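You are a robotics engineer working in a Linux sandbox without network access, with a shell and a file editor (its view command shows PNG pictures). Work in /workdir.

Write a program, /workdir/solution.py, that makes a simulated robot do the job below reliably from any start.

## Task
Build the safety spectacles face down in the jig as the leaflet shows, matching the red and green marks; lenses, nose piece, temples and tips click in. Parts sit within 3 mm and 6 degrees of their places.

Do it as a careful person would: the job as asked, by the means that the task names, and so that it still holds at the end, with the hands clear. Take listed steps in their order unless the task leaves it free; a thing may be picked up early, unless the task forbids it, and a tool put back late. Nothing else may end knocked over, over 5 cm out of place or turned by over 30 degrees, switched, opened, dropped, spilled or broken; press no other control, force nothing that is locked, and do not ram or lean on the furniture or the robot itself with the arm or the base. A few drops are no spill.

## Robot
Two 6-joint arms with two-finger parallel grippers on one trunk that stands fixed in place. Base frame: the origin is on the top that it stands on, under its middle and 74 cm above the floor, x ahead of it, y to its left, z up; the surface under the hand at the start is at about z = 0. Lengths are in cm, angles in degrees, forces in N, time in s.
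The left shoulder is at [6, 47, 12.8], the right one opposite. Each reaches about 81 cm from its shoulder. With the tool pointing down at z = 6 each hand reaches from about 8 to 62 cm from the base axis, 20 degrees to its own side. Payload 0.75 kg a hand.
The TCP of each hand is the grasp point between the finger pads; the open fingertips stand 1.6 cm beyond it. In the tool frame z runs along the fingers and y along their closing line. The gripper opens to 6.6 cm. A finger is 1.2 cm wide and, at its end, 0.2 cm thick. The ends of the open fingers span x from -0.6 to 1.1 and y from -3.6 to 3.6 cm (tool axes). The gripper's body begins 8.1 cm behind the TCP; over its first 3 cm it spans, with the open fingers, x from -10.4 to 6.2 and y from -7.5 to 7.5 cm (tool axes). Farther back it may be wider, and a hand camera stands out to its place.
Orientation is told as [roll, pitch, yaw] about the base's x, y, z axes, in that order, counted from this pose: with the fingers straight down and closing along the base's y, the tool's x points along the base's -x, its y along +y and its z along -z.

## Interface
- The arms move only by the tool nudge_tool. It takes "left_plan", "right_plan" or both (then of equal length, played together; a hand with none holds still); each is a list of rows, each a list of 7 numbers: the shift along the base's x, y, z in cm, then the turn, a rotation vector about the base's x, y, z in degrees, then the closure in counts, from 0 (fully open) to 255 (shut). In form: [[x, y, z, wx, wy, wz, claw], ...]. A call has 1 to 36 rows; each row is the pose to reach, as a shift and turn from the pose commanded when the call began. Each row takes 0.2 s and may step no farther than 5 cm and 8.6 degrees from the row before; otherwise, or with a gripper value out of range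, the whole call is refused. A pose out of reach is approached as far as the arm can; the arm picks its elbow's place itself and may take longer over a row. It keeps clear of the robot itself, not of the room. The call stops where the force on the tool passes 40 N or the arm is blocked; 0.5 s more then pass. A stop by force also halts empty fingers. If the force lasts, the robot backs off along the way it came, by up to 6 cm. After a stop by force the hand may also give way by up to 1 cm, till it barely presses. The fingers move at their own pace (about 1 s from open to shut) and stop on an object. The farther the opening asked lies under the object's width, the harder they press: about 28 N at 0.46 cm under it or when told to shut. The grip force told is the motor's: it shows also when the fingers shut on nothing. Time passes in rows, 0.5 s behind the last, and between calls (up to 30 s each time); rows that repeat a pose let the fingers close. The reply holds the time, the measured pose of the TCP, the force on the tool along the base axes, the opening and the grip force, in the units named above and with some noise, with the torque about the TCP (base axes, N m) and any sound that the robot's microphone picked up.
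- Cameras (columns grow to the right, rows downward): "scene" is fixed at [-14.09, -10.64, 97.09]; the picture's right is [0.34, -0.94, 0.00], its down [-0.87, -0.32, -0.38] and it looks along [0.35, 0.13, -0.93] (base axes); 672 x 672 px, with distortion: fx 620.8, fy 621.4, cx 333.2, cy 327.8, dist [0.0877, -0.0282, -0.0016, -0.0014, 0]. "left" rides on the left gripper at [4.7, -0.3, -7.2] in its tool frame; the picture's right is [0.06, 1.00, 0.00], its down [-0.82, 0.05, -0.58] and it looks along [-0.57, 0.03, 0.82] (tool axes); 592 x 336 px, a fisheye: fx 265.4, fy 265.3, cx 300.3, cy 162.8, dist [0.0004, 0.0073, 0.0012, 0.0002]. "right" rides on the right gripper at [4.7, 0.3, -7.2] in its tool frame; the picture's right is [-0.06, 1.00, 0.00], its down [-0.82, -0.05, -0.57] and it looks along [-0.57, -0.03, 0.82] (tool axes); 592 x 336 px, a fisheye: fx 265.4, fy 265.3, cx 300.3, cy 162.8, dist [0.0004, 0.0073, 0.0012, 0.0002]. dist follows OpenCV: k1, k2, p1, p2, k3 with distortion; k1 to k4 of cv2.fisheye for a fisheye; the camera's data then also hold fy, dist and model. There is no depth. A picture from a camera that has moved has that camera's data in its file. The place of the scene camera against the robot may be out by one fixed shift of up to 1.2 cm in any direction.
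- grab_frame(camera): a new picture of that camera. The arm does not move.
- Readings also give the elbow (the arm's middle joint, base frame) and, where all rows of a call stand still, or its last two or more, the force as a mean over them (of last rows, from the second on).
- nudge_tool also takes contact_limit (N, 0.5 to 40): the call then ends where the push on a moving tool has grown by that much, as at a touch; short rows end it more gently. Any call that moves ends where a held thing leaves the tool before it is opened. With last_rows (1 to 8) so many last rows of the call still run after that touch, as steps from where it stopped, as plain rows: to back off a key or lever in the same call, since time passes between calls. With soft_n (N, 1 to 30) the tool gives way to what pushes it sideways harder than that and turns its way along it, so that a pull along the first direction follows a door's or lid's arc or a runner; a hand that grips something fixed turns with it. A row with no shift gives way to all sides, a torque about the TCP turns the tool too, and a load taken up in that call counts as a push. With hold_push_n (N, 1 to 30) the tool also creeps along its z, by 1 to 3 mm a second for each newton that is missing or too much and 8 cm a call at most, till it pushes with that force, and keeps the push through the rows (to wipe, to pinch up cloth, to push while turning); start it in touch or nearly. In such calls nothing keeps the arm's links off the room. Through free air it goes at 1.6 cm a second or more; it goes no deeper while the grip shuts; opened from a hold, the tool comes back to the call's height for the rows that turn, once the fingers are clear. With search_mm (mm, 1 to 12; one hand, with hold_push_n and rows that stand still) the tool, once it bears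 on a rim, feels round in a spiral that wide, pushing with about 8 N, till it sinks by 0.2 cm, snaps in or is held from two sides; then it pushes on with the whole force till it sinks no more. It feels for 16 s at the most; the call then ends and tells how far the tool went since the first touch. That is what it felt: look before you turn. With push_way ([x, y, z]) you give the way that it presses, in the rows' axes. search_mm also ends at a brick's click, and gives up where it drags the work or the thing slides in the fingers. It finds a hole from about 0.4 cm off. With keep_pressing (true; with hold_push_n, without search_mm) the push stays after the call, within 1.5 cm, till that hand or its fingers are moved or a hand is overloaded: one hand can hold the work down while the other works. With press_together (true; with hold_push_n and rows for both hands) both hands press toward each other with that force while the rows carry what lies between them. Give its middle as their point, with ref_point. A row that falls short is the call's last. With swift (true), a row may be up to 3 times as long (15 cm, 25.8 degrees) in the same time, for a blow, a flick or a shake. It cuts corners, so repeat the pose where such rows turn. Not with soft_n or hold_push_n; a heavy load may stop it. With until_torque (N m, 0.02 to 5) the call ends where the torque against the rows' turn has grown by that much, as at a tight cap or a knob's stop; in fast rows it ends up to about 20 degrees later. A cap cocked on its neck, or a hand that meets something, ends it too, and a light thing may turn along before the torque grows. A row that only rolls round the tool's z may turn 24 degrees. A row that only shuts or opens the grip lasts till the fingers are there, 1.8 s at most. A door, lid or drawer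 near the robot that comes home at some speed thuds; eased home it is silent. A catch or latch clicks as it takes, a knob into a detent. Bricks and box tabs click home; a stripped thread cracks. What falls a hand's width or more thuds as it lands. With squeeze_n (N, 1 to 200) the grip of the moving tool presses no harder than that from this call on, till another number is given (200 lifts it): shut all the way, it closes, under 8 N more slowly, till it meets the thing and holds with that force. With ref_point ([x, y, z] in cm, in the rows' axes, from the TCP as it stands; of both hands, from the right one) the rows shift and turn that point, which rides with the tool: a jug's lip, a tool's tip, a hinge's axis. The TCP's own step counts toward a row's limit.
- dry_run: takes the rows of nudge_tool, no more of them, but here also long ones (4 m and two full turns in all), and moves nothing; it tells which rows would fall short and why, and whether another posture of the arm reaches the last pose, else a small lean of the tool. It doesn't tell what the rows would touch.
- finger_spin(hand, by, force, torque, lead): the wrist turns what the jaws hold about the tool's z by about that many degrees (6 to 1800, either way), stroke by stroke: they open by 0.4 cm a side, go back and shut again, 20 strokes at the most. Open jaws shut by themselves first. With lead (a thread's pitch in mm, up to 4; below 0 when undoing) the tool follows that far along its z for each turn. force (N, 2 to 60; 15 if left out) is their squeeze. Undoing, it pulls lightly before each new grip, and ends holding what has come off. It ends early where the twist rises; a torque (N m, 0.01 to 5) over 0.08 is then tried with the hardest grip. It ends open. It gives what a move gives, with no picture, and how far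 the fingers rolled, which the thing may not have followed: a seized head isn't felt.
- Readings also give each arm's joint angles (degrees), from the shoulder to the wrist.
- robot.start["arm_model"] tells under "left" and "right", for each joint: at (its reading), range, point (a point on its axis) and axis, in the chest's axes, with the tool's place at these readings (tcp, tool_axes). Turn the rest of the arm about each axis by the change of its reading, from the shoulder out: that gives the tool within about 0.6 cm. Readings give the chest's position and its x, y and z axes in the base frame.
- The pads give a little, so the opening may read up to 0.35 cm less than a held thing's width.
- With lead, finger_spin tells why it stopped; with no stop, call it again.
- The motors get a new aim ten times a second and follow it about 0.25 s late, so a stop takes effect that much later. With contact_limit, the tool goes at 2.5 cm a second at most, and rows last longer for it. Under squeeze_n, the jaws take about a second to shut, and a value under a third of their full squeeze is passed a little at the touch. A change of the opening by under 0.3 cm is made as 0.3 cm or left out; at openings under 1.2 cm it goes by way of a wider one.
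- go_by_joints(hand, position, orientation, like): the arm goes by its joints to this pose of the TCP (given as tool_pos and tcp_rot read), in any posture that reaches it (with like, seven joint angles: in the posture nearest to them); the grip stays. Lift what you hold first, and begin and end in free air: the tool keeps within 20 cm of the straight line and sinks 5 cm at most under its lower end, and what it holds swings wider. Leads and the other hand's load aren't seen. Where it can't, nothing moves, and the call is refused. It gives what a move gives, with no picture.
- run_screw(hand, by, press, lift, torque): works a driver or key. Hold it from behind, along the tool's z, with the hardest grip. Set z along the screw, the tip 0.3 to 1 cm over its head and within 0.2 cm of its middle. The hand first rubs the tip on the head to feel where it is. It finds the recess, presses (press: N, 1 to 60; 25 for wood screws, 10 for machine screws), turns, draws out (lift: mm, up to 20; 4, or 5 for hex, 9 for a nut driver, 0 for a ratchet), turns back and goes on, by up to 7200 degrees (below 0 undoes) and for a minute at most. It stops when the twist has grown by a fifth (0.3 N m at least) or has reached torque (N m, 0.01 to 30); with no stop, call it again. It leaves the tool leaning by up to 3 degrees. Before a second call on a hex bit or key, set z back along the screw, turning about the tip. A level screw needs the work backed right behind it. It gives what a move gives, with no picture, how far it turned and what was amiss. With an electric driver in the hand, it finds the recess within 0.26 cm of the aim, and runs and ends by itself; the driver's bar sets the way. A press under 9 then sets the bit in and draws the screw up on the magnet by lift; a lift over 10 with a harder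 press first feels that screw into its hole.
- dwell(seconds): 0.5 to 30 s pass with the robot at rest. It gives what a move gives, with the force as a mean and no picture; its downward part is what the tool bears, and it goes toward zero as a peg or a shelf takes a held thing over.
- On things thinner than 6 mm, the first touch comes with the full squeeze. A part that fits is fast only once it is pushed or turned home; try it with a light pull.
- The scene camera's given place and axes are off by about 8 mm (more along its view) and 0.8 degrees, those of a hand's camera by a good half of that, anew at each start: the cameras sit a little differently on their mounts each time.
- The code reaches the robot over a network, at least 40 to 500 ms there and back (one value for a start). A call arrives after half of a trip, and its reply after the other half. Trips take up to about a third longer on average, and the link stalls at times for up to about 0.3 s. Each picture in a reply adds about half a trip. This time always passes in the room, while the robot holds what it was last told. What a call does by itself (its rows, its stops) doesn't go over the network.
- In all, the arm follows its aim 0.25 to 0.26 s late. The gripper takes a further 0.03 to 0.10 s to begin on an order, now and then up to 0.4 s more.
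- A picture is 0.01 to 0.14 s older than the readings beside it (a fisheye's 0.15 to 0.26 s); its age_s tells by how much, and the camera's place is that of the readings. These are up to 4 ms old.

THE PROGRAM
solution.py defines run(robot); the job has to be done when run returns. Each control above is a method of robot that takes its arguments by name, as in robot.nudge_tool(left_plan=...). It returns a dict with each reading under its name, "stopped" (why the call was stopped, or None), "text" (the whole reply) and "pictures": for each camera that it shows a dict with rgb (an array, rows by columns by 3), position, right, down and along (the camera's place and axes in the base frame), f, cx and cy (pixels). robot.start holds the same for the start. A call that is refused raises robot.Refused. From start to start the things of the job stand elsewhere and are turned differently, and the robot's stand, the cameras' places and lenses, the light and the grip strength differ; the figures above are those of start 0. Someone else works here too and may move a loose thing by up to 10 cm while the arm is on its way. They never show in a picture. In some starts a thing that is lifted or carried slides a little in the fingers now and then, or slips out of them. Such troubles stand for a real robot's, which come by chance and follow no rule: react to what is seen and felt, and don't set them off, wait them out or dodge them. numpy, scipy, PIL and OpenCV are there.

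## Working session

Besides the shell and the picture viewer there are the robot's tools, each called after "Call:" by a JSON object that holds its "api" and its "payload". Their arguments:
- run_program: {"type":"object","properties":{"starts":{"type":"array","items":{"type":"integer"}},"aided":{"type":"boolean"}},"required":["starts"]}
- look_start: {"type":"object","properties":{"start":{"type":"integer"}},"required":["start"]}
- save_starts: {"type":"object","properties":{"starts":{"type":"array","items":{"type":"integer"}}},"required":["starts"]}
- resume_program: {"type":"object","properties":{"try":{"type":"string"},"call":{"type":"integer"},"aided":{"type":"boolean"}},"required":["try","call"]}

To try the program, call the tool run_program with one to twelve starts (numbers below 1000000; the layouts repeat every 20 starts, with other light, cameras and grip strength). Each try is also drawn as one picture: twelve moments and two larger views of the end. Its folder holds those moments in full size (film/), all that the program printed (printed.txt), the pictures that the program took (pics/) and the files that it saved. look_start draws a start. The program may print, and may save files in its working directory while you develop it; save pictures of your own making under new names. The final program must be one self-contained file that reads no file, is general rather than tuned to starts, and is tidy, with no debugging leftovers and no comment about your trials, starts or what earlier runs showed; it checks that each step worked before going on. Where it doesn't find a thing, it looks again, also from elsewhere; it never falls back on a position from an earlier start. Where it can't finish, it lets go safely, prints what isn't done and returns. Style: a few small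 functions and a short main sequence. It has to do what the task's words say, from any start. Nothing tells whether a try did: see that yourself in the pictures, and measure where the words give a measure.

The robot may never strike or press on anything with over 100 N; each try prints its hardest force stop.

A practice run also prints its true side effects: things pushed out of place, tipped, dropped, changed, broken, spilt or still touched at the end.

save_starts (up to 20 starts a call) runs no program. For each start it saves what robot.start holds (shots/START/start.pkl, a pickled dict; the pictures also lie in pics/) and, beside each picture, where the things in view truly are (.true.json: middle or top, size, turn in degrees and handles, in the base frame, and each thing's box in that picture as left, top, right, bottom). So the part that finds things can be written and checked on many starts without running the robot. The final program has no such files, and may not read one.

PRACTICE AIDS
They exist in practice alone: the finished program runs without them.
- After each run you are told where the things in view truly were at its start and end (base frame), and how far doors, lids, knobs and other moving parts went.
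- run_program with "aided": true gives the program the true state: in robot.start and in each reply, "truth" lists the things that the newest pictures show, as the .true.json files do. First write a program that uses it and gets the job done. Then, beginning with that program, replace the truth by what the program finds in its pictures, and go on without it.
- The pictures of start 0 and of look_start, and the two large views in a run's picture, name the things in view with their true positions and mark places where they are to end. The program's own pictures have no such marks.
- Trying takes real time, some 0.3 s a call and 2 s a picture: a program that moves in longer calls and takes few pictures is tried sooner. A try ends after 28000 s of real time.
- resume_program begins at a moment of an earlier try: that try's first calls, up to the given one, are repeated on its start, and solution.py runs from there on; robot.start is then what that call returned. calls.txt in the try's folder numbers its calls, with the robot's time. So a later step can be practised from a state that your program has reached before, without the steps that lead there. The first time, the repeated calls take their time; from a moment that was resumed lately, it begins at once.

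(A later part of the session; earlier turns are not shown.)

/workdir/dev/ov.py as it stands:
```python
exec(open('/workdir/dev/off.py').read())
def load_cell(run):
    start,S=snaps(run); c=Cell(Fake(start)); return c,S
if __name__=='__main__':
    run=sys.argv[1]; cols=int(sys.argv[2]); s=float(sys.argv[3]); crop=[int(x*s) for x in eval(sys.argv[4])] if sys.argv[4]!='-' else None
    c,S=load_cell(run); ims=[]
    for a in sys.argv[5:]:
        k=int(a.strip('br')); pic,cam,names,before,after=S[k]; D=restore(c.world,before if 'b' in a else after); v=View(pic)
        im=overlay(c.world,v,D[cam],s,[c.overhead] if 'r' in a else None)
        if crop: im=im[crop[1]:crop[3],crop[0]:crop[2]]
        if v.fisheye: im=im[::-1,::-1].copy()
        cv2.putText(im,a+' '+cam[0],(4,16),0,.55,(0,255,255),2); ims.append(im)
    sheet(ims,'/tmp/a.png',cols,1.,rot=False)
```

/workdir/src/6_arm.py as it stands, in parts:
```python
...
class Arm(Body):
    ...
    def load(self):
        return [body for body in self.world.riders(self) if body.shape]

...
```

```bash
cd /workdir; cut -c1-200 runs/029_start0/log.txt | head -90
```

```text
   0     0    look 0 s 0.4s ben:0.97 
   0     0    look 1 l 0.4s lefhan:0.99 ben:1.00 
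   0     0    look 2 r 0.3s righan:0.98 ben:0.97 
   0     0    look 3 s 0.2s lea:0.54 
   0     0    look 4 l 0.0s lea:0.76 
   0     0    look 5 r 0.0s lea:0.93 
   0     0 MARK fra0
   6    24    look 6 l 0.6s ben:0.95 fra:0.97  |fra moved [-0.13  0.18 -0.01 -0.39 -0.79 -0.06]
   9    26    look 7 l 0.4s ben:0.90 fra:0.95  |fra moved [ 0.06 -0.02 -0.04  0.16  0.25  0.24]
  10    28    go True 1 [ 0.    0.09 -0.06 -0.09 -0.1   0.4 ] [-0.  0.  3.]
  15    32    look 8 l 0.4s ben:0.91 fra:0.91 redshi:0.03  |fra moved [-0.01 -0.11  0.08 -0.32  0.51 -0.14]
  15    32   take fra [-3.63 24.8   2.8  -0.12  0.43 -0.16] (err [-0.49 -0.05 -0.18] tilt 0 yaw -90.0 z 6.5) inhand [ 0.1  -0.01  0.11 -0.51  0.31  0.36] grip left direct w1.26 open 2.7 [  1.   -0.   
  20    57   face r True far 26 az -140 el 23
  26    61    look 9 l 0.4s ben:1.00 fra:0.91  |fra moved [-0.   -0.   -0.   -0.02  0.03 -0.06]
  27    61    look 10 r 1.6s ben:0.96 fra:0.92  |fra moved [ 0.6  -0.37  0.04 -0.82  0.09 -1.41]
  34    70     sink 6 off [ 0.   -0.08 -0.01] F [-0. -2.  1.] lead [ 0.05  0.36 -0.09]
  35    70    look 11 l 0.4s ben:1.00 fra:0.86  |fra moved [-0.02  0.09 -0.15  0.85 -0.28  0.22]
  36    70    look 12 r 0.5s ben:0.95 fra:0.93  |fra moved [-0.01  0.04 -0.01 -0.16  0.03  0.02]
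  50    82     sink 14 off [-0.09 -0.02 -0.  ] F [-2.  1.  1.] lead [-0.02  0.36 -0.08]
  50    82   hover fra [-0.09 -0.02  0.85 -0.18 -0.2   0.11] (err [-0.14  0.13  0.04] tilt 2 yaw -90.0 z 4.3)
  56    87     sink 6 off [ 0.16 -0.02  0.  ] F [ 3. -5.  2.] lead [-0.33  0.15 -0.21]
  57    88     sink 1 off [ 0.15 -0.01  0.63] F [ 2. -3.  9.] lead [-0.41  0.15 -0.39]
  59    89    look 13 l 0.4s ben:1.00 fra:0.96  |fra moved [-0.01 -0.   -0.01  0.36  0.28 -0.22]
  60    89    look 14 r 0.5s ben:0.94 fra:0.95  |fra moved [ 0.05 -0.    0.01 -0.12  0.41 -0.09]
  60    89   enter True fra [-0.02  0.06  0.12 -0.35  0.13 -0.26] (err [-0.27  0.11  0.02] tilt 1 yaw -90.0 z 3.6)
  64    95   let_go l w2.63 fra [-0.02  0.06  0.12 -0.35  0.13 -0.26] (err [-0.37  0.11  0.02] tilt 0 yaw -90.0 z 3.6)
  65    95    look 15 l 0.4s ben:1.00 fra:1.00  |fra moved [-0.07  0.03  0.11  0.78  0.87 -0.06]
  66    95    look 16 r 0.5s ben:0.95 fra:0.93  |fra moved [ 0.02 -0.02 -0.04 -0.34  0.45 -0.01]
  66    95 END fra True [-0.03  0.06  0.06  0.26  1.19 -0.18] (err [-0.38  0.13 -0.05] tilt 0 yaw -90.0 z 3.6) frame [-0.03  0.06  0.06  0.26  1.19 -0.18] (err [-0.38  0.13 -0.05] tilt 0 yaw -90.0 z 3
  66    95 MARK redlen0
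  72   121   face l True far 19 az 119 el 70
  73   121    look 17 l 0.5s ben:1.00 
  75   130   face l True far 18 az 22 el 69
  76   130    look 18 l 0.5s ben:0.99 
  76   130   recognise [31.62 32.21  2.45  2.28  0.7  -0.17] 0.97 redlen [ 5.94 26.27 -0.77 -0.26 -1.18  0.19] (err [0.03 0.11 0.03] tilt 0 yaw -90.0 z 2.8)
  76   130    look 19 l 0.0s redlen:1.00 
  76   130   examine True redlen [ 5.87 26.22 -0.91 -0.12 -1.3   0.02] (err [-0.04  0.05 -0.11] tilt 0 yaw -90.0 z 2.8) [31.6  32.19  2.54]
  79   139    look 20 l 0.7s ben:0.97 fra:0.97 redlen:0.95 redtem:0.00  |redlen moved [ 0.12 -0.08  0.12 -1.3   0.33  0.29]
  82   142    look 21 l 0.7s ben:0.94 fra:0.98 redlen:0.86  |redlen moved [ 0.   -0.03 -0.05 -0.19  0.45 -0.13]
  87   147    go True 5 [ 0.02  0.05 -0.06  0.01 -0.47  0.17] [-1.  0. -0.]
  92   152    look 22 l 0.6s ben:0.96 fra:0.98 redlen:0.98  |redlen moved [-0.01 -0.06  0.12  0.28  0.43 -0.23] |fra moved [-0.18 -0.02  0.34 -0.14  0.09 -0.21]
  92   152   take redlen [ 5.83 26.38  2.8  -0.82 -0.52  0.04] (err [ 0.09  0.01 -0.2 ] tilt 0 yaw -90.0 z 6.6) inhand [ 0.14 -0.    0.   -0.36 -0.66 -0.23] grip left direct w3.89 open 5.3 [ -0.   -0.
  97   175   face r True far 25 az -121 el 24
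 101   178    look 23 l 0.5s ben:0.96 fra:0.92 redlen:0.87  |redlen moved [-0.    0.    0.    0.06  0.06  0.01] |fra moved [-0.01  0.17 -0.13  0.32 -0.55  0.16]
 102   178    look 24 r 0.4s ben:0.81 fra:0.95 redlen:0.97  |redlen moved [-0.02  0.11  0.12  0.32 -0.02 -0.03] |fra moved [-0.02  0.08  0.08 -0.09  0.13  0.06]
 117   192     sink 14 off [ 0.07 -0.07  0.01] F [ 1. -1.  1.] lead [-0.45  0.5  -0.55]
 118   192    look 25 l 0.6s ben:0.96 fra:0.90 redlen:0.92  |redlen moved [ 0.   -0.   -0.   -0.05  0.01 -0.03] |fra moved [ 0.02 -0.02 -0.08  0.01  0.06  0.05]
 119   192    look 26 r 0.4s ben:0.80 fra:0.96 redlen:0.92  |redlen moved [ 0.01  0.02 -0.    0.05 -0.11 -0.  ] |fra moved [ 0.01  0.03  0.    0.03 -0.02  0.05]
 133   204     sink 14 off [ 0.01 -0.01  0.01] F [ 0. -0.  2.] lead [-0.76  0.38 -0.54]
 133   204   hover redlen [ 0.01 -0.01  0.51 -1.86 -0.49  0.  ] (err [ 0.24 -0.05  0.11] tilt 1 yaw -90.0 z 4.0)
 136   207     sink 3 off [ 0.01 -0.14  0.43] F [ 2. -0.  9.] lead [-0.    0.24 -0.21]
 138   208    look 27 l 0.6s ben:0.94 fra:0.87 redlen:0.93  |redlen moved [ 0.    0.01 -0.01  0.24  0.06  0.03] |fra moved [ 0.01 -0.03  0.   -0.09  0.04  0.09]
 139   208    look 28 r 0.4s ben:0.80 fra:0.93 redlen:0.95  |redlen moved [-0.03  0.02  0.    0.08  0.03  0.01] |fra moved [-0.03  0.02  0.   -0.02  0.05  0.03]
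 139   208   enter False redlen [-0.16 -0.03  0.27 -1.74 -0.66 -0.08] (err [-0.05 -0.07  0.07] tilt 1 yaw -90.0 z 3.8)
 144   212    look 29 l 0.5s ben:0.96 fra:0.93 redlen:0.90 redshi:0.58  |redlen moved [ 0.   -0.02 -0.    0.47  0.02 -0.05] |fra moved [-0.01  0.01  0.01  0.04 -0.02  0.2 ]
 145   212    look 30 r 0.4s ben:0.80 fra:0.93 redlen:0.87  |redlen moved [-0.01  0.01  0.    0.1  -0.02 -0.03] |fra moved [-0.01  0.   -0.   -0.03  0.    0.  ]
 150   218     sink 4 off [ 0.09  0.1  -0.09] F [-0.  1.  3.] lead [-0.65  0.22 -1.91]
 151   218    look 31 l 0.5s ben:0.96 fra:0.90 redlen:0.92  |redlen moved [-0.   -0.   -0.   -0.12 -0.04 -0.  ] |fra moved [-0.01 -0.01 -0.02  0.08 -0.   -0.24]
 152   218    look 32 r 0.4s ben:0.80 fra:0.94 redlen:0.97  |redlen moved [-0.   -0.   -0.    0.05 -0.09 -0.04] |fra moved [-0.    0.    0.    0.   -0.01  0.01]
 163   228     sink 11 off [ 0.01 -0.04  0.02] F [-2.  2.  1.] lead [-0.57  0.15 -1.82]
 163   228   hover redlen [ 0.   -0.04  0.52 -0.04  0.38  0.01] (err [ 0.13 -0.09  0.02] tilt 1 yaw -90.0 z 4.1)
 167   231     sink 4 off [ 0.19 -0.17  0.44] F [ 2. -1.  6.] lead [-0.34  0.28 -0.37]
 169   232    look 33 l 0.6s ben:0.94 fra:0.87 redlen:0.96  |redlen moved [ 0.    0.    0.   -0.11  0.04 -0.02] |fra moved [ 0.   -0.    0.04  0.05  0.    0.09]
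 170   232    look 34 r 0.4s ben:0.80 fra:0.95 redlen:0.99  |redlen moved [ 0.03 -0.    0.02  0.13 -0.02 -0.03] |fra moved [ 0.03 -0.01  0.02 -0.02 -0.02  0.01]
 170   232   enter True redlen [-0.03 -0.04  0.3  -0.34  0.22 -0.1 ] (err [ 0.08 -0.09 -0.01] tilt 1 yaw -90.0 z 3.9)
 174   238   let_go l w5.26 redlen [-0.03 -0.04  0.3  -0.34  0.22 -0.1 ] (err [-0.02  0.01  0.29] tilt 0 yaw -90.0 z 3.6) fra [-0.05  0.04  0.06  0.18  0.88  0.1 ] (err [-0.45  0.29 -0.05] tilt 0 yaw 
 175   238    look 35 l 0.5s ben:0.97 fra:0.96 redlen:1.00  |fra moved [ 0.1   0.02  0.18  0.   -0.03 -0.2 ] |redlen moved [ 0.13 -0.02  0.22 -0.17 -0.19 -0.3 ]
 176   238    look 36 r 0.5s ben:0.82 fra:0.95 redlen:0.98  |fra moved [ 0.02 -0.01  0.   -0.04  0.08  0.02] |redlen moved [ 0.02 -0.02 -0.01 -0.14  0.13  0.  ]
 187   250     sink 7 off [0.03 0.01 0.03] F [ 0. -1.  2.] lead [-0.35  0.21 -1.94]
 192   254    !! snap None
 192   254     sink 5 off [ 0.02 -0.01  0.53] F [ 1.  2. 18.] lead [-0.1   0.09 -0.81]
 196   258   press l w0.00 redlen [ 0.01 -0.04  0.03 -0.27 -0.12 -0.12] (err [-0.08  0.01  0.14] tilt 0 yaw -90.0 z 3.5)
 197   258    look 37 l 0.5s ben:0.80 fra:0.89  |fra moved [-0.11  0.01 -0.1   0.06 -0.69  0.03]
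 197   258 END redlen True [-0.02  0.   -0.01 -0.01  0.    0.01] (err [-0.12  0.06  0.1 ] tilt 0 yaw -90.0 z 3.5) frame [0.05 0.02 0.07 0.26 0.91 0.07] (err [-0.16  0.19 -0.05] tilt 0 yaw -90.0 z 3.6)
 197   258 MARK grelen0
 202   281   face l True far 18 az 119 el 70
 203   281    look 38 l 0.5s ben:0.99 
 205   290   face l True far 18 az 21 el 68
 206   290    look 39 l 0.6s ben:0.97 fra:0.96 
 206   290   recognise [31.9  22.49  2.6   3.82  0.73 -2.51] 0.91 grelen [ 5.99 23.68 -0.76 -0.25 -0.89 -0.08] (err [-0.33  0.04  0.02] tilt 0 yaw -92.0 z 2.8)
 206   290    look 40 l 0.0s grelen:0.91 
 206   290   examine True grelen [ 6.19 23.72 -0.81  1.1  -0.78 -1.94] (err [-0.13  0.07 -0.04] tilt 0 yaw -92.0 z 2.8) [31.7  22.28  2.52]
 210   300    look 41 l 0.6s ben:0.91 fra:0.86 grelen:0.98  |grelen moved [ 0.11 -0.04  0.29 -2.03 -0.32  0.69]
 212   302    look 42 l 0.7s ben:0.85 fra:0.88 grelen:0.86  |grelen moved [-0.06  0.05 -0.31  0.27  0.37 -0.  ]
 217   306    go True 5 [-0.05 -0.06 -0.    0.19 -0.    0.06] [ 0. -1. -3.]
 222   311    look 43 l 0.7s ben:0.83 fra:0.83 grelen:0.91 gretip:0.00  |grelen moved [-0.01 -0.03  0.21 -0.41  0.16 -0.45] |fra moved [0.07 0.01 0.29 0.11 0.13 0.02]
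 222   311   take grelen [ 6.15 23.83  2.94 -1.15 -1.11 -1.86] (err [-0.12  0.08 -0.08] tilt 0 yaw -91.0 z 6.6) inhand [ 0.04  0.01  0.17 -0.17  0.29 -0.91] grip left direct w3.89 open 5.3 [ -0.   -0.
 228   338   face r True far 25 az -139 el 23
 229   338    look 44 l 0.4s ben:0.84 fra:0.91 grelen:0.87  |grelen moved [-0.   -0.   -0.   -0.06 -0.    0.  ] |fra moved [-0.11  0.1  -0.06  0.04 -0.32  0.02]
 230   338    look 45 r 0.6s ben:0.92 fra:0.93 grelen:0.88  |grelen moved [-0.06 -0.03 -0.02  0.26 -0.04  0.  ] |fra moved [-0.05 -0.05 -0.06 -0.04  0.03 -0.05]
```

```bash
cd /workdir && cut -c1-200 runs/029_start2/log.txt | head -50; grep -E "MARK|enter|END|TROUBLE|take" runs/029_start11/log.txt | cut -c1-170 | head -90
```

```text
   0     0    look 0 s 0.3s ben:0.86 
   0     0    look 1 l 0.4s lefhan:0.97 ben:0.99 
   0     0    look 2 r 0.5s righan:1.00 ben:0.97 
   0     0    look 3 s 0.2s lea:0.51 
   0     0    look 4 l 0.0s lea:0.93 
   0     0    look 5 r 0.0s lea:0.78 
   0     0 MARK fra0
   7    26    look 6 l 0.6s ben:0.97 fra:0.99  |fra moved [ 0.64  0.01 -0.02 -0.17 -0.05 -0.38]
  11    30    look 7 l 0.3s ben:0.94 fra:0.95  |fra moved [ 0.09 -0.05  0.1  -0.19 -0.1   0.02]
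  17    36    go True 6 [-0.05  0.02  0.02  0.   -0.24  0.06] [ 3. -3. -2.]
  22    41    look 8 l 0.4s ben:0.92 fra:0.91  |fra moved [-0.   -0.03 -0.06 -0.09  0.69  0.1 ]
  22    41   take fra [-2.61 24.82  3.06  0.19 -0.04 -0.34] (err [-0.21  0.01 -0.1 ] tilt 1 yaw -90.0 z 6.7) inhand [-0.05 -0.02 -0.06 -0.69 -0.04  0.18] grip left direct w1.26 open 2.7 [  1.   -0.   
  23    44    !! None stopped in row 5 (left hand): the held thing left the tool; the commanded pose is now the measured one
  23    44 TROUBLE frame the left hand was stopped: stopped in row 5 (left hand): the held thing left the tool; the commanded pose is now the measured one
  23    44 END fra False [-1.32 21.6   4.74 -1.18 -0.91 -0.68] (err [-0.23 -1.29  5.27] tilt 0 yaw -91.0 z 3.0) frame [-1.32 21.6   4.74 -1.18 -0.91 -0.68] (err [-0.23 -1.29  5.27] tilt 0 yaw -91.0 z 
  27    49 MARK fra1
  29    54   face l True far 29 az 78 el 69
  30    54    look 9 l 0.3s ben:0.99 gretip:0.32 
  32    64   face l True far 29 az -179 el 69
  33    64    look 10 l 0.2s ben:0.97 
  33    64   recognise [29.51 20.13  2.4  -0.86 -0.12 -0.86] 0.37 fra [-1.32 21.59  4.74 -1.19 -0.92 -0.66] (err [-0.23 -1.32  5.27] tilt 0 yaw -91.0 z 3.0)
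  33    64   examine False fra [-1.32 21.59  4.74 -1.19 -0.92 -0.66] (err [-0.23 -1.32  5.27] tilt 0 yaw -91.0 z 3.0) [29.47 18.7   3.  ]
  36    75    look 11 s 0.1s ben:0.92 
  37    81   face l True far 29 az 122 el 67
  38    81    look 12 l 0.3s ben:0.98 gretip:0.58 
  40    91   face l True far 29 az 18 el 68
  41    91    look 13 l 0.2s ben:0.97 
  41    91   recognise [ 29.38  20.22   2.22   2.11 -14.12  -2.66] 0.42 fra [-1.32 21.59  4.74 -1.2  -0.92 -0.66] (err [-0.24 -1.36  5.27] tilt 0 yaw -91.0 z 3.0)
  41    91   examine False fra [-1.32 21.59  4.74 -1.2  -0.92 -0.66] (err [-0.24 -1.36  5.27] tilt 0 yaw -91.0 z 3.0) [30.9  20.02  1.73]
  42    97   face l True far 28 az 2 el 68
  43    97    look 14 l 0.2s ben:0.99 
  44   100   face l True far 28 az -3 el 67
  45   100    look 15 l 0.2s ben:0.99 
  47   108   face l True far 30 az 81 el 69
  48   108    look 16 l 0.3s ben:0.98 gretip:0.31 
  48   108   recognise [29.43 20.15  1.95  3.41 -4.13 -1.91] 0.46 fra [-1.31 21.59  4.74 -1.19 -0.92 -0.66] (err [-0.23 -1.31  5.27] tilt 0 yaw -91.0 z 3.0)
  48   108   examine False fra [-1.31 21.59  4.74 -1.19 -0.92 -0.66] (err [-0.23 -1.31  5.27] tilt 0 yaw -91.0 z 3.0) [29.49 19.73  2.04]
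  49   114   face l True far 29 az 102 el 53
  50   114    look 17 l 0.3s ben:0.97 redtip:0.31 gretip:0.00 
  51   118   face l True far 28 az 76 el 68
  52   118    look 18 l 0.3s ben:0.99 redtip:0.59 gretip:0.30 
  54   128   face l True far 30 az -177 el 69
  55   128    look 19 l 0.2s ben:0.98 
  57   136   face l True far 29 az -83 el 69
  58   136    look 20 l 0.1s ben:1.00 
  58   136   recognise [29.46 19.92  2.19 -1.43  4.41 -0.88] 0.39 fra [-1.31 21.6   4.74 -1.2  -0.92 -0.67] (err [-0.2  -1.29  5.27] tilt 0 yaw -91.0 z 3.0)
  58   136   examine False fra [-1.31 21.6   4.74 -1.2  -0.92 -0.67] (err [-0.2  -1.29  5.27] tilt 0 yaw -91.0 z 3.0) [29.42 15.63  1.61]
  59   144   face l True far 28 az -58 el 68
  60   144    look 21 l 0.1s ben:1.00 
  61   148   face l True far 29 az -60 el 69
   0     0 MARK fra0
  20    40   take fra [-3.35 24.98  2.94 -0.14  0.15  0.06] (err [ 0.19 -0.02 -0.05] tilt 0 yaw -90.0 z 6.5) inhand [-0.17  0.    0.08  0.2  -0.3   0.11] grip left direct
  64   100   enter False fra [-0.01 -0.15  0.45 -2.01 -0.22 -0.19] (err [-0.18 -0.03 -0.04] tilt 2 yaw -90.0 z 4.0)
  99   134   enter False fra [ 0.17 -0.12  0.29 -2.2  -0.2  -0.29] (err [-0.2 -0.1 -0. ] tilt 3 yaw -90.0 z 3.8)
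 139   172   enter False fra [ 0.01 -0.38  0.44 -1.94  0.33  0.24] (err [-0.15 -0.05 -0.06] tilt 2 yaw -90.0 z 4.0)
 169   201   enter True fra [ 0.14 -0.09  0.29 -1.95  0.02 -0.4 ] (err [-0.12 -0.06 -0.01] tilt 3 yaw -91.0 z 3.8)
 175   208 END fra True [-0.01 -0.02  0.04  0.01  1.    0.03] (err [-0.16 -0.   -0.06] tilt 0 yaw -90.0 z 3.6) frame [-0.01 -0.02  0.04  0.01  1.    0.03] (err [-0.16 -0.
 175   208 MARK redlen0
 200   268   take redlen [ 6.3  26.17  2.98 -0.82 -1.24 -0.98] (err [ 0.33 -0.26 -0.13] tilt 0 yaw -90.0 z 6.6) inhand [-0.02 -0.03 -0.06 -0.98  1.85  0.64] grip left dir
 247   330   enter False redlen [ 0.14 -0.22  0.21 -2.11 -1.39  0.26] (err [-0.03 -0.06 -0.  ] tilt 2 yaw -89.0 z 3.8)
 281   363   enter False redlen [ 0.01 -0.22  0.31 -0.76  0.11 -0.09] (err [ 0.05 -0.06 -0.01] tilt 0 yaw -90.0 z 3.9)
 314   394   enter False redlen [ 0.13 -0.12  0.23 -0.75 -0.13 -0.21] (err [ 0.07 -0.06  0.01] tilt 1 yaw -90.0 z 3.8)
 346   426   enter False redlen [ 0.12 -0.2   0.23 -1.46 -0.09  0.  ] (err [ 0.05 -0.04  0.01] tilt 2 yaw -90.0 z 3.8)
 385   464   enter False redlen [ 0.13 -0.24  0.27 -1.02 -0.8   0.07] (err [-0.03  0.01  0.05] tilt 2 yaw -90.0 z 3.8)
 416   494   enter False redlen [ 0.13 -0.76  0.29 -1.62  0.29  0.34] (err [-0.02 -0.    0.08] tilt 3 yaw -90.0 z 3.8)
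 447   523   enter True redlen [ 0.07 -0.04  0.21 -0.77 -0.43 -0.27] (err [ 0.13 -0.08 -0.01] tilt 1 yaw -90.0 z 3.8)
 478   556 END redlen True [-0.01 -0.   -0.    0.01  0.01 -0.03] (err [ 0.05 -0.05  0.09] tilt 0 yaw -90.0 z 3.5) frame [-0.06 -0.    0.05  0.05 -0.94 -0.14] (err [-0.2  
 478   556 MARK grelen0
 512   621   take grelen [  6.25  25.5    2.41 -26.17  -1.55   4.82] (err [ 0.34 -0.24 -0.07] tilt 25 yaw -86.0 z 6.2) inhand [-0.16 -0.03  0.01 -1.13 -0.34 -1.2 ] grip l
 561   691   enter False grelen [ 0.01 -0.12  0.37 -1.05 -0.96  0.04] (err [-0.05 -0.07  0.06] tilt 2 yaw -90.0 z 3.9)
 590   719   enter False grelen [-0.02 -0.07  0.36  0.03 -0.06 -0.25] (err [-0.07 -0.02  0.04] tilt 1 yaw -90.0 z 3.9)
 622   750   enter False grelen [ 0.16 -0.36  0.33 -0.25 -0.07 -0.24] (err [-0.    0.09  0.02] tilt 0 yaw -90.0 z 3.9)
 659   786   enter False grelen [ 0.11 -0.23  0.32 -0.13 -0.23 -0.2 ] (err [-0.14 -0.09  0.01] tilt 1 yaw -90.0 z 3.9)
 695   820   enter False grelen [ 0.17 -0.33  0.32 -1.99 -0.96  0.07] (err [ 0.02 -0.07  0.01] tilt 2 yaw -90.0 z 3.9)
 730   854   enter False grelen [ 0.05 -0.24  0.34  0.22  0.1  -0.42] (err [-0.11  0.01  0.03] tilt 1 yaw -90.0 z 3.9)
 762   884   enter False grelen [ 0.13 -0.42  0.34 -0.09 -0.6  -0.55] (err [-0.12 -0.07  0.03] tilt 1 yaw -90.0 z 3.9)
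 791   912   enter False grelen [ 0.11 -0.42  0.33 -0.23 -0.8  -0.57] (err [-0.04 -0.07  0.02] tilt 0 yaw -90.0 z 3.9)
 793   916 TROUBLE green lens it does not go in
 793   916 END grelen False [ 0.03 -0.51  2.62  0.03 -0.53 -0.17] (err [-0.07  0.04  0.01] tilt 0 yaw -90.0 z 6.2) frame [ 0.   -0.    0.03 -0.04  0.92  0.04] (err [-0.06
 793   916 MARK grelen1
 840   987   enter False grelen [ 0.09 -0.24  0.33 -1.66 -1.17 -0.75] (err [-0.03 -0.08  0.02] tilt 1 yaw -90.0 z 3.9)
 871  1017   enter False grelen [ 0.08 -0.17  0.32 -0.68 -0.54  0.69] (err [ 0.04 -0.02  0.01] tilt 0 yaw -89.0 z 3.9)
 914  1058   enter False grelen [-0.02 -0.14  0.36 -2.67 -1.25  0.07] (err [-0.07  0.02  0.06] tilt 2 yaw -90.0 z 3.9)
 942  1086   enter False grelen [ 0.11 -0.44  0.33  0.02 -0.17 -0.97] (err [-0.14 -0.09  0.02] tilt 2 yaw -90.0 z 3.9)
 977  1120   enter True grelen [ 0.03 -0.04  0.1  -2.44  0.88 -0.62] (err [-0.08  0.02 -0.  ] tilt 2 yaw -89.0 z 3.7)
1004  1150 END grelen True [-0.02  0.01 -0.01 -0.01 -0.01  0.02] (err [-0.05 -0.04  0.08] tilt 0 yaw -90.0 z 3.5) frame [ 0.06 -0.    0.04  0.06  1.38  0.16] (err [ 0.   
1004  1150 MARK nospie0
1036  1229   take nospie [  4.45 -38.26   0.69  -0.91 -13.85  58.01] (err [-0.77 -0.25  0.07] tilt 13 yaw -31.0 z 4.3) inhand [-0.05 -0.01 -0.06 -0.13 -0.25 -0.15] grip r
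1076  1298   enter False nospie [ 0.04  0.05  0.87  1.78 -0.76 -0.7 ] (err [-0.12 -0.05  0.1 ] tilt 2 yaw -90.0 z 4.8)
1107  1329   enter True nospie [ 0.03  0.1   0.06 -0.16  1.21 -0.11] (err [0.07 0.1  0.13] tilt 0 yaw -90.0 z 4.0)
1113  1334 END nospie True [ 0.01 -0.    0.01 -0.01  0.03 -0.04] (err [ 0.04 -0.    0.06] tilt 0 yaw -90.0 z 4.0) frame [0.06 0.04 0.03 0.11 0.57 0.23] (err [-0.21 -0.09 
1113  1334 MARK redtem0
1132  1377   take redtem [  3.98 -25.19   1.2   -0.94   0.12   0.5 ] (err [-0.25 -0.25 -0.03] tilt 0 yaw -89.0 z 10.1) inhand [-0.05 -0.01  0.01  0.01  1.09 -0.09] grip l
1165  1431   enter False redtem [ 0.15 -0.11  0.8   0.44  0.44  0.15] (err [0.05 0.14 0.02] tilt 1 yaw -90.0 z 9.7)
1198  1463   enter False redtem [ 0.09  0.06  0.7  -1.08 -0.97  0.03] (err [0.1  0.06 0.02] tilt 1 yaw -91.0 z 9.6)
1229  1493   enter False redtem [ 0.03 -0.11  0.82 -0.61  0.4   0.03] (err [0.17 0.13 0.03] tilt 1 yaw -92.0 z 9.7)
1256  1519   enter False redtem [ 0.24 -0.25  0.84  0.43 -0.22 -0.11] (err [0.23 0.18 0.05] tilt 1 yaw -92.0 z 9.7)
1286  1548   enter False redtem [ 0.11 -0.11  0.83 -0.4   0.5   0.43] (err [0.18 0.21 0.03] tilt 1 yaw -91.0 z 9.7)
1315  1576   enter False redtem [ 0.06 -0.05  0.82 -0.61 -0.17 -0.3 ] (err [0.18 0.19 0.02] tilt 0 yaw -92.0 z 9.7)
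1354  1614   enter True redtem [ 0.06 -0.    0.04 -2.   -1.36  0.15] (err [0.25 0.08 0.04] tilt 1 yaw -91.0 z 8.9)
1360  1619 END redtem True [-0.01  0.01 -0.   -0.22 -0.13  0.04] (err [0.14 0.02 0.  ] tilt 0 yaw -91.0 z 8.9) frame [ 0.04 -0.04  0.03 -0.02  1.46 -0.34] (err [-0.13 -0.
1360  1619 MARK gretem0
1377  1656   take gretem [  4.17 -15.34   0.9    0.73  -1.74  -2.78] (err [-0.42 -0.11  0.04] tilt 1 yaw -92.0 z 9.7) inhand [ 0.1   0.02  0.11  0.33  1.21 -0.52] grip ri
1419  1712   enter False gretem [ 0.08  0.07  0.96  1.13  0.6  -0.61] (err [0.08 0.23 0.2 ] tilt 2 yaw -88.0 z 9.7)
1451  1743   enter True gretem [ 0.11  0.08 -0.    0.98 -1.4   0.35] (err [-0.13 -0.03  0.05] tilt 0 yaw -87.0 z 8.9)
1457  1748 END gretem True [ 0.   -0.01 -0.    0.02  0.05  0.02] (err [-0.09 -0.02  0.06] tilt 0 yaw -87.0 z 8.9) frame [-0.05 -0.01  0.08 -0.12  0.08  0.16] (err [-0.26 
1457  1748 MARK greshi0
1476  1801   take greshi [ -3.59 -15.15   0.99  -0.92  -1.21   0.61] (err [-0.29  0.02 -0.07] tilt 0 yaw -89.0 z 7.0) inhand [-0.03 -0.01  0.14  0.11 -0.18  0.14] grip ri
1523  1863   enter True greshi [-0.05 -0.02  2.23  0.78  0.23  0.46] (err [-0.03 -0.02  0.04] tilt 2 yaw -90.0 z 8.1)
1529  1870 END greshi True [ 0.02 -0.02  0.02  0.5  -2.07  1.1 ] (err [-0.04 -0.02 -0.02] tilt 2 yaw -90.0 z 5.9) frame [-0.   -0.06  0.07 -0.09  0.29 -0.87] (err [-0.19 
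1529  1870 MARK redshi0
1548  1909   take redshi [ -3.38 -24.82   0.84   0.48  -1.3    1.94] (err [-0.37 -0.06  0.03] tilt 0 yaw -90.0 z 6.8) inhand [0.1  0.01 0.02 0.74 0.16 1.65] grip right di
1609  1990   enter True redshi [-0.08 -0.09  2.43  1.85 -0.02 -1.48] (err [-0.07 -0.1   0.04] tilt 2 yaw -93.0 z 8.4)
1615  1996 END redshi True [ 0.01  0.01  0.04  0.84 -0.67 -1.19] (err [-0.02 -0.09  0.04] tilt 2 yaw -93.0 z 5.9) frame [-0.07 -0.08  0.06 -0.02  0.53  0.34] (err [-0.26 
1615  1996 MARK redtip0
1636  2047   take redtip [  3.81 -39.8   -7.95   0.35  -6.38  -0.47] (err [-0.64 -0.13  0.03] tilt 4 yaw -90.0 z 7.5) inhand [ 0.08 -0.03 -0.06 -0.34 -0.33  0.76] grip ri
1693  2125   enter True redtip [ 0.16 -0.01  0.03  2.52  1.28 -0.18] (err [ 0.09 -0.    0.17] tilt 3 yaw -87.0 z 15.5)
1699  2130 END redtip True [-0.01  0.   -0.01  0.03 -0.23  0.01] (err [-0.05  0.03  0.01] tilt 1 yaw -89.0 z 15.5) frame [-0.01 -0.12  0.05 -0.09  0.57  0.73] (err [-0.19
1699  2130 MARK gretip0
1721  2175   take gretip [  3.79 -20.13  -7.37   0.34  -6.66   0.39] (err [-0.35 -0.26  0.07] tilt 5 yaw -90.0 z 8.0) inhand [-0.04 -0.04 -0.04 -0.32 -0.44  0.46] grip ri
1754  2225   enter False gretip [ 0.07  0.06  1.68  0.74  0.29 -0.85] (err [ 0.06 -0.13  0.  ] tilt 5 yaw -90.0 z 17.2)
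1783  2253   enter False gretip [ 0.16  0.03  1.71  0.65 -0.3  -0.85] (err [ 0.12 -0.17  0.02] tilt 4 yaw -90.0 z 17.2)
1816  2284   enter False gretip [ 0.06  0.2   1.68  1.93  0.12 -0.51] (err [ 0.05  0.04 -0.  ] tilt 3 yaw -89.0 z 17.2)
1857  2323   enter True gretip [-0.01 -0.13 -0.02  1.07 -0.57 -0.61] (err [-0.08 -0.15  0.09] tilt 2 yaw -90.0 z 15.4)
1863  2328 END gretip True [-0.01  0.   -0.01  0.06 -0.25  0.02] (err [-0.1   0.01  0.1 ] tilt 1 yaw -90.0 z 15.4) frame [ 0.03 -0.14  0.05  0.11  0.12  0.01] (err [-0.14
```

```bash
cd /workdir && python - <<'EOF'
import pickle,collections,numpy as np
np.set_printoptions(precision=2,suppress=True,linewidth=200)
C=pickle.load(open('runs/029_start11/calls.pkl','rb'))
print(collections.Counter((c[1],tuple(c[4])) for c in C))
print(C[30][3].keys())
EOF
ls -la --time-style=full-iso runs/029_start*/log.txt runs/029_start*/film.png runs/029_start11/pics | head -20; ls runs/029_start11/pics | wc -l; tail -3 runs/029_start11/calls.txt; cat runs/029_start11/printed.txt | tail -5
```

```text
Counter({('nudge_tool', ()): 1591, ('grab_frame', ('right',)): 140, ('grab_frame', ('left',)): 138, ('grab_frame', ('scene',)): 1})
dict_keys(['stopped', 'time_s', 'left_tool_pos', 'left_tcp_rot', 'left_contact_force', 'left_wrist_torque', 'left_grip_width', 'left_finger_force', 'left_joint angles', 'left_elbow', 'right_tool_pos', 'right_tcp_rot', 'right_contact_force', 'right_wrist_torque', 'right_grip_width', 'right_finger_force', 'right_joint angles', 'right_elbow', "left joints allow a turn about the tool's z of", 'chest position', 'chest axes'])
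-rw-r--r-- 1 agent agent 1171910 1970-01-01 00:00:00.000000000 +0000 runs/029_start0/film.png
-rw-r--r-- 1 agent agent   45887 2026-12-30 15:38:29.566156218 +0000 runs/029_start0/log.txt
-rw-r--r-- 1 agent agent 1103824 1970-01-01 00:00:00.000000000 +0000 runs/029_start11/film.png
-rw-r--r-- 1 agent agent   74096 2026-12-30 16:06:40.491828481 +0000 runs/029_start11/log.txt
-rw-r--r-- 1 agent agent 1149443 1970-01-01 00:00:00.000000000 +0000 runs/029_start2/film.png
-rw-r--r-- 1 agent agent    9882 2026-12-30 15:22:49.001689694 +0000 runs/029_start2/log.txt

runs/029_start11/pics:
total 86576
drwxr-xr-x 2 agent agent  20480 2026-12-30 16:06:09.244425791 +0000 .
drwxr-xr-x 4 agent agent   4096 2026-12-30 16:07:25.963957659 +0000 ..
-rw-r--r-- 1 agent agent    267 1970-01-01 00:00:00.000000000 +0000 000_left.json
-rw-r--r-- 1 agent agent 292801 1970-01-01 00:00:00.000000000 +0000 000_left.png
-rw-r--r-- 1 agent agent    273 1970-01-01 00:00:00.000000000 +0000 000_right.json
-rw-r--r-- 1 agent agent 303651 1970-01-01 00:00:00.000000000 +0000 000_right.png
-rw-r--r-- 1 agent agent    272 1970-01-01 00:00:00.000000000 +0000 000_scene.json
-rw-r--r-- 1 agent agent 597802 1970-01-01 00:00:00.000000000 +0000 000_scene.png
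-rw-r--r-- 1 agent agent    269 1970-01-01 00:00:00.000000000 +0000 010_left.json
-rw-r--r-- 1 agent agent 294859 1970-01-01 00:00:00.000000000 +0000 010_left.png
-rw-r--r-- 1 agent agent    271 1970-01-01 00:00:00.000000000 +0000 015_left.json
564
1868 2360.4 s nudge_tool
1869 2364.8 s nudge_tool
1870 2365.9 s nudge_tool
green lens: it does not go in
The spectacles are built.
```

```bash
cd /workdir && awk '/MARK redtem0/,/MARK gretem0/' runs/029_start11/log.txt | cut -c1-210 | head -48
```

```text
1113  1334 MARK redtem0
1121  1365    look 190 l 0.2s ben:0.98 redtem:0.95 greshi:0.60  |redtem moved [ 0.04 -0.02  0.05 -0.2   0.2   0.16]
1124  1368    look 191 l 0.3s ben:1.00 redtem:0.91  |redtem moved [ 0.01  0.02  0.01 -0.07  0.05  0.01]
1127  1372    go True 3 [ 0.03 -0.    0.03  0.11  0.1  -0.26] [-3.  6. -1.]
1132  1377    look 192 l 0.2s ben:1.00 redtem:0.89 greshi:0.60  |redtem moved [ 0.01 -0.03 -0.02 -1.06  0.1  -0.16] |fra moved [ 0.05 -0.   -0.02 -0.22  0.03 -0.06]
1132  1377   take redtem [  3.98 -25.19   1.2   -0.94   0.12   0.5 ] (err [-0.25 -0.25 -0.03] tilt 0 yaw -89.0 z 10.1) inhand [-0.05 -0.01  0.01  0.01  1.09 -0.09] grip left direct w0.88 open 2.3 [ -0.   -0.2  
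1140  1406   face r True far 25 az -139 el 37
1141  1406    look 193 l 0.6s ben:0.95 fra:0.88 redtem:0.89  |redtem moved [-0.01  0.03  0.    0.47  0.26  0.26] |fra moved [-0.07  0.01 -0.12  0.17 -0.16 -0.01]
1142  1406    look 194 r 0.5s ben:0.90 fra:0.95 redtem:0.87  |redtem moved [ 0.05 -0.01 -0.14 -0.67 -0.22  0.17] |fra moved [ 0.05 -0.07 -0.12 -0.42 -0.01 -0.05]
1147  1413     sink 4 off [ 0.11  0.   -0.03] F [ 2. -0.  3.] lead [-0.14  0.09 -0.28]
1148  1413    look 195 l 0.7s ben:0.86 fra:0.86 redlen:0.52 redtem:0.90  |redtem moved [-0.01  0.    0.    0.02  0.16  0.05] |fra moved [ 0.   -0.02 -0.03  0.07 -0.16  0.06]
1149  1413    look 196 r 0.5s ben:0.90 fra:0.92 redtem:0.97  |redtem moved [-0.    0.03 -0.02  0.28  0.   -0.06] |fra moved [ 0.    0.02 -0.01  0.    0.11  0.02]
1159  1425     sink 10 off [-0.06 -0.02 -0.01] F [-2.  1.  1.] lead [-0.07 -0.11 -0.04]
1159  1425   hover redtem [-0.06 -0.02  1.06  0.61  0.53  0.11] (err [ 0.15  0.11 -0.02] tilt 1 yaw -90.0 z 10.0)
1164  1430     sink 5 off [ 0.14 -0.15  0.36] F [ 0. -0.  7.] lead [-0.25  0.29 -0.47]
1165  1431   enter False redtem [ 0.15 -0.11  0.8   0.44  0.44  0.15] (err [0.05 0.14 0.02] tilt 1 yaw -90.0 z 9.7)
1169  1434    look 197 l 0.6s ben:0.95 fra:0.85 redtem:0.86  |redtem moved [-0.    0.    0.   -0.01  0.07  0.14] |fra moved [-0.03  0.02  0.06 -0.04  0.04 -0.16]
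1170  1434    look 198 r 0.4s ben:0.91 fra:0.95 redtem:0.78  |redtem moved [ 0.01  0.01  0.03 -0.23  0.03  0.04] |fra moved [-0.01 -0.02 -0.   -0.02  0.09 -0.14]
1181  1446     sink 10 off [-0.04 -0.01 -0.01] F [-0. -1.  2.] lead [-0.02  0.33 -1.84]
1182  1446    look 199 l 0.6s ben:0.92 fra:0.85 redtem:0.90  |redtem moved [-0.    0.    0.    0.05  0.02  0.06] |fra moved [ 0.04  0.02 -0.06  0.18 -0.08  0.09]
1183  1446    look 200 r 0.5s ben:0.91 fra:0.96 redtem:0.95  |redtem moved [-0.01  0.03 -0.01  0.22  0.01 -0.01] |fra moved [-0.    0.03 -0.    0.02  0.06  0.02]
1190  1455     sink 7 off [-0.02 -0.01  0.01] F [0. 2. 2.] lead [ 0.07  0.05 -1.43]
1190  1455   hover redtem [-0.02 -0.01  1.08 -1.2  -0.83 -0.08] (err [ 0.11  0.1  -0.  ] tilt 1 yaw -91.0 z 10.0)
1197  1462     sink 7 off [ 0.11 -0.14  0.4 ] F [ 2.  2. 10.] lead [-0.25  0.37 -0.79]
1198  1463   enter False redtem [ 0.09  0.06  0.7  -1.08 -0.97  0.03] (err [0.1  0.06 0.02] tilt 1 yaw -91.0 z 9.6)
1202  1466    look 201 l 0.6s ben:0.96 fra:0.86 gretem:0.12 redtem:0.93  |redtem moved [-0.01  0.01  0.    0.08  0.09  0.03] |fra moved [-0.1   0.02  0.06 -0.02  0.08 -0.54]
1203  1466    look 202 r 0.5s ben:0.91 fra:0.94 redtem:0.84  |redtem moved [ 0.03 -0.01  0.03 -0.26  0.02 -0.04] |fra moved [-0.01 -0.04 -0.01  0.01  0.05 -0.3 ]
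1210  1475     sink 6 off [ 0.15 -0.21 -0.03] F [1. 1. 2.] lead [-0.34  0.29 -1.71]
1211  1475    look 203 l 0.7s ben:0.92 fra:0.82 redtem:0.91  |redtem moved [-0.   -0.02 -0.01 -0.17  0.01  0.06] |fra moved [ 0.07 -0.01 -0.07  0.15 -0.14  0.09]
1212  1475    look 204 r 0.5s ben:0.90 fra:0.93 redtem:0.99  |redtem moved [-0.   -0.01 -0.03  0.31 -0.   -0.13] |fra moved [-0.    0.   -0.01 -0.    0.02 -0.02]
1223  1487     sink 11 off [ 0.05  0.   -0.05] F [0. 0. 2.] lead [-0.21  0.06 -1.62]
1223  1487   hover redtem [ 0.05  0.06  1.02 -0.12  0.35 -0.17] (err [0.19 0.15 0.04] tilt 1 yaw -92.0 z 9.9)
1228  1492     sink 5 off [ 0.05 -0.17  0.39] F [-0.  2.  9.] lead [ 0.03  0.3  -0.55]
1229  1493   enter False redtem [ 0.03 -0.11  0.82 -0.61  0.4   0.03] (err [0.17 0.13 0.03] tilt 1 yaw -92.0 z 9.7)
1233  1496    look 205 l 0.6s ben:0.96 fra:0.84 redtem:0.90  |redtem moved [ 0.01 -0.    0.   -0.1  -0.11 -0.04] |fra moved [-0.07 -0.    0.05 -0.1   0.15 -0.12]
1234  1496    look 206 r 0.5s ben:0.91 fra:0.96 redtem:0.86  |redtem moved [-0.02  0.05  0.02 -0.19  0.1   0.04] |fra moved [-0.03  0.03 -0.01  0.    0.07 -0.02]
1240  1504     sink 5 off [-0.1  -0.02 -0.07] F [ 0. -0.  2.] lead [-0.09  0.04 -1.77]
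1241  1504    look 207 l 0.6s ben:0.88 fra:0.86 gretem:0.60 redtem:0.87  |redtem moved [-0.   -0.   -0.    0.13  0.02  0.07] |fra moved [ 0.06 -0.   -0.05  0.13 -0.03  0.19]
1242  1504    look 208 r 0.4s ben:0.90 fra:0.96 redtem:0.97  |redtem moved [-0.01 -0.   -0.02  0.26  0.01 -0.09] |fra moved [-0.01  0.   -0.01 -0.02  0.02  0.02]
1249  1512     sink 7 off [-0.04  0.1  -0.04] F [-2.  3.  1.] lead [ 0.02 -0.34 -1.4 ]
1249  1512   hover redtem [-0.04  0.04  1.03  0.62  0.11 -0.35] (err [0.19 0.26 0.04] tilt 1 yaw -92.0 z 9.9)
1255  1518     sink 6 off [ 0.15 -0.29  0.41] F [ 0. -0. 11.] lead [-0.24  0.56 -0.71]
1256  1519   enter False redtem [ 0.24 -0.25  0.84  0.43 -0.22 -0.11] (err [0.23 0.18 0.05] tilt 1 yaw -92.0 z 9.7)
1261  1523    look 209 l 0.6s ben:0.93 fra:0.76 redtem:0.91  |redtem moved [ 0.   -0.02 -0.   -0.14  0.01  0.11] |fra moved [-0.05 -0.03  0.06 -0.03  0.16 -0.12]
1262  1523    look 210 r 0.4s ben:0.91 fra:0.94 redtem:0.85  |redtem moved [-0.   -0.02 -0.01  0.26 -0.    0.03] |fra moved [ 0.01 -0.05 -0.   -0.05  0.01  0.03]
1267  1530     sink 4 off [ 0.07  0.03 -0.08] F [ 1. -1.  2.] lead [-0.28  0.19 -1.74]
1268  1530    look 211 l 0.6s ben:0.93 fra:0.80 redtem:0.89  |redtem moved [ 0.   -0.01 -0.   -0.06 -0.04  0.01] |fra moved [ 0.06 -0.01 -0.06  0.05 -0.2   0.03]
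1269  1530    look 212 r 0.5s ben:0.92 fra:0.94 redtem:0.94  |redtem moved [0.   0.01 0.01 0.16 0.01 0.01] |fra moved [ 0.   -0.    0.   -0.    0.   -0.01]
```

```bash
cd /workdir && python dev/ov.py 029_start11 2 3 "(170,20,430,230)" 203r 203 204r 204 && echo ok
```

```text
ok
```

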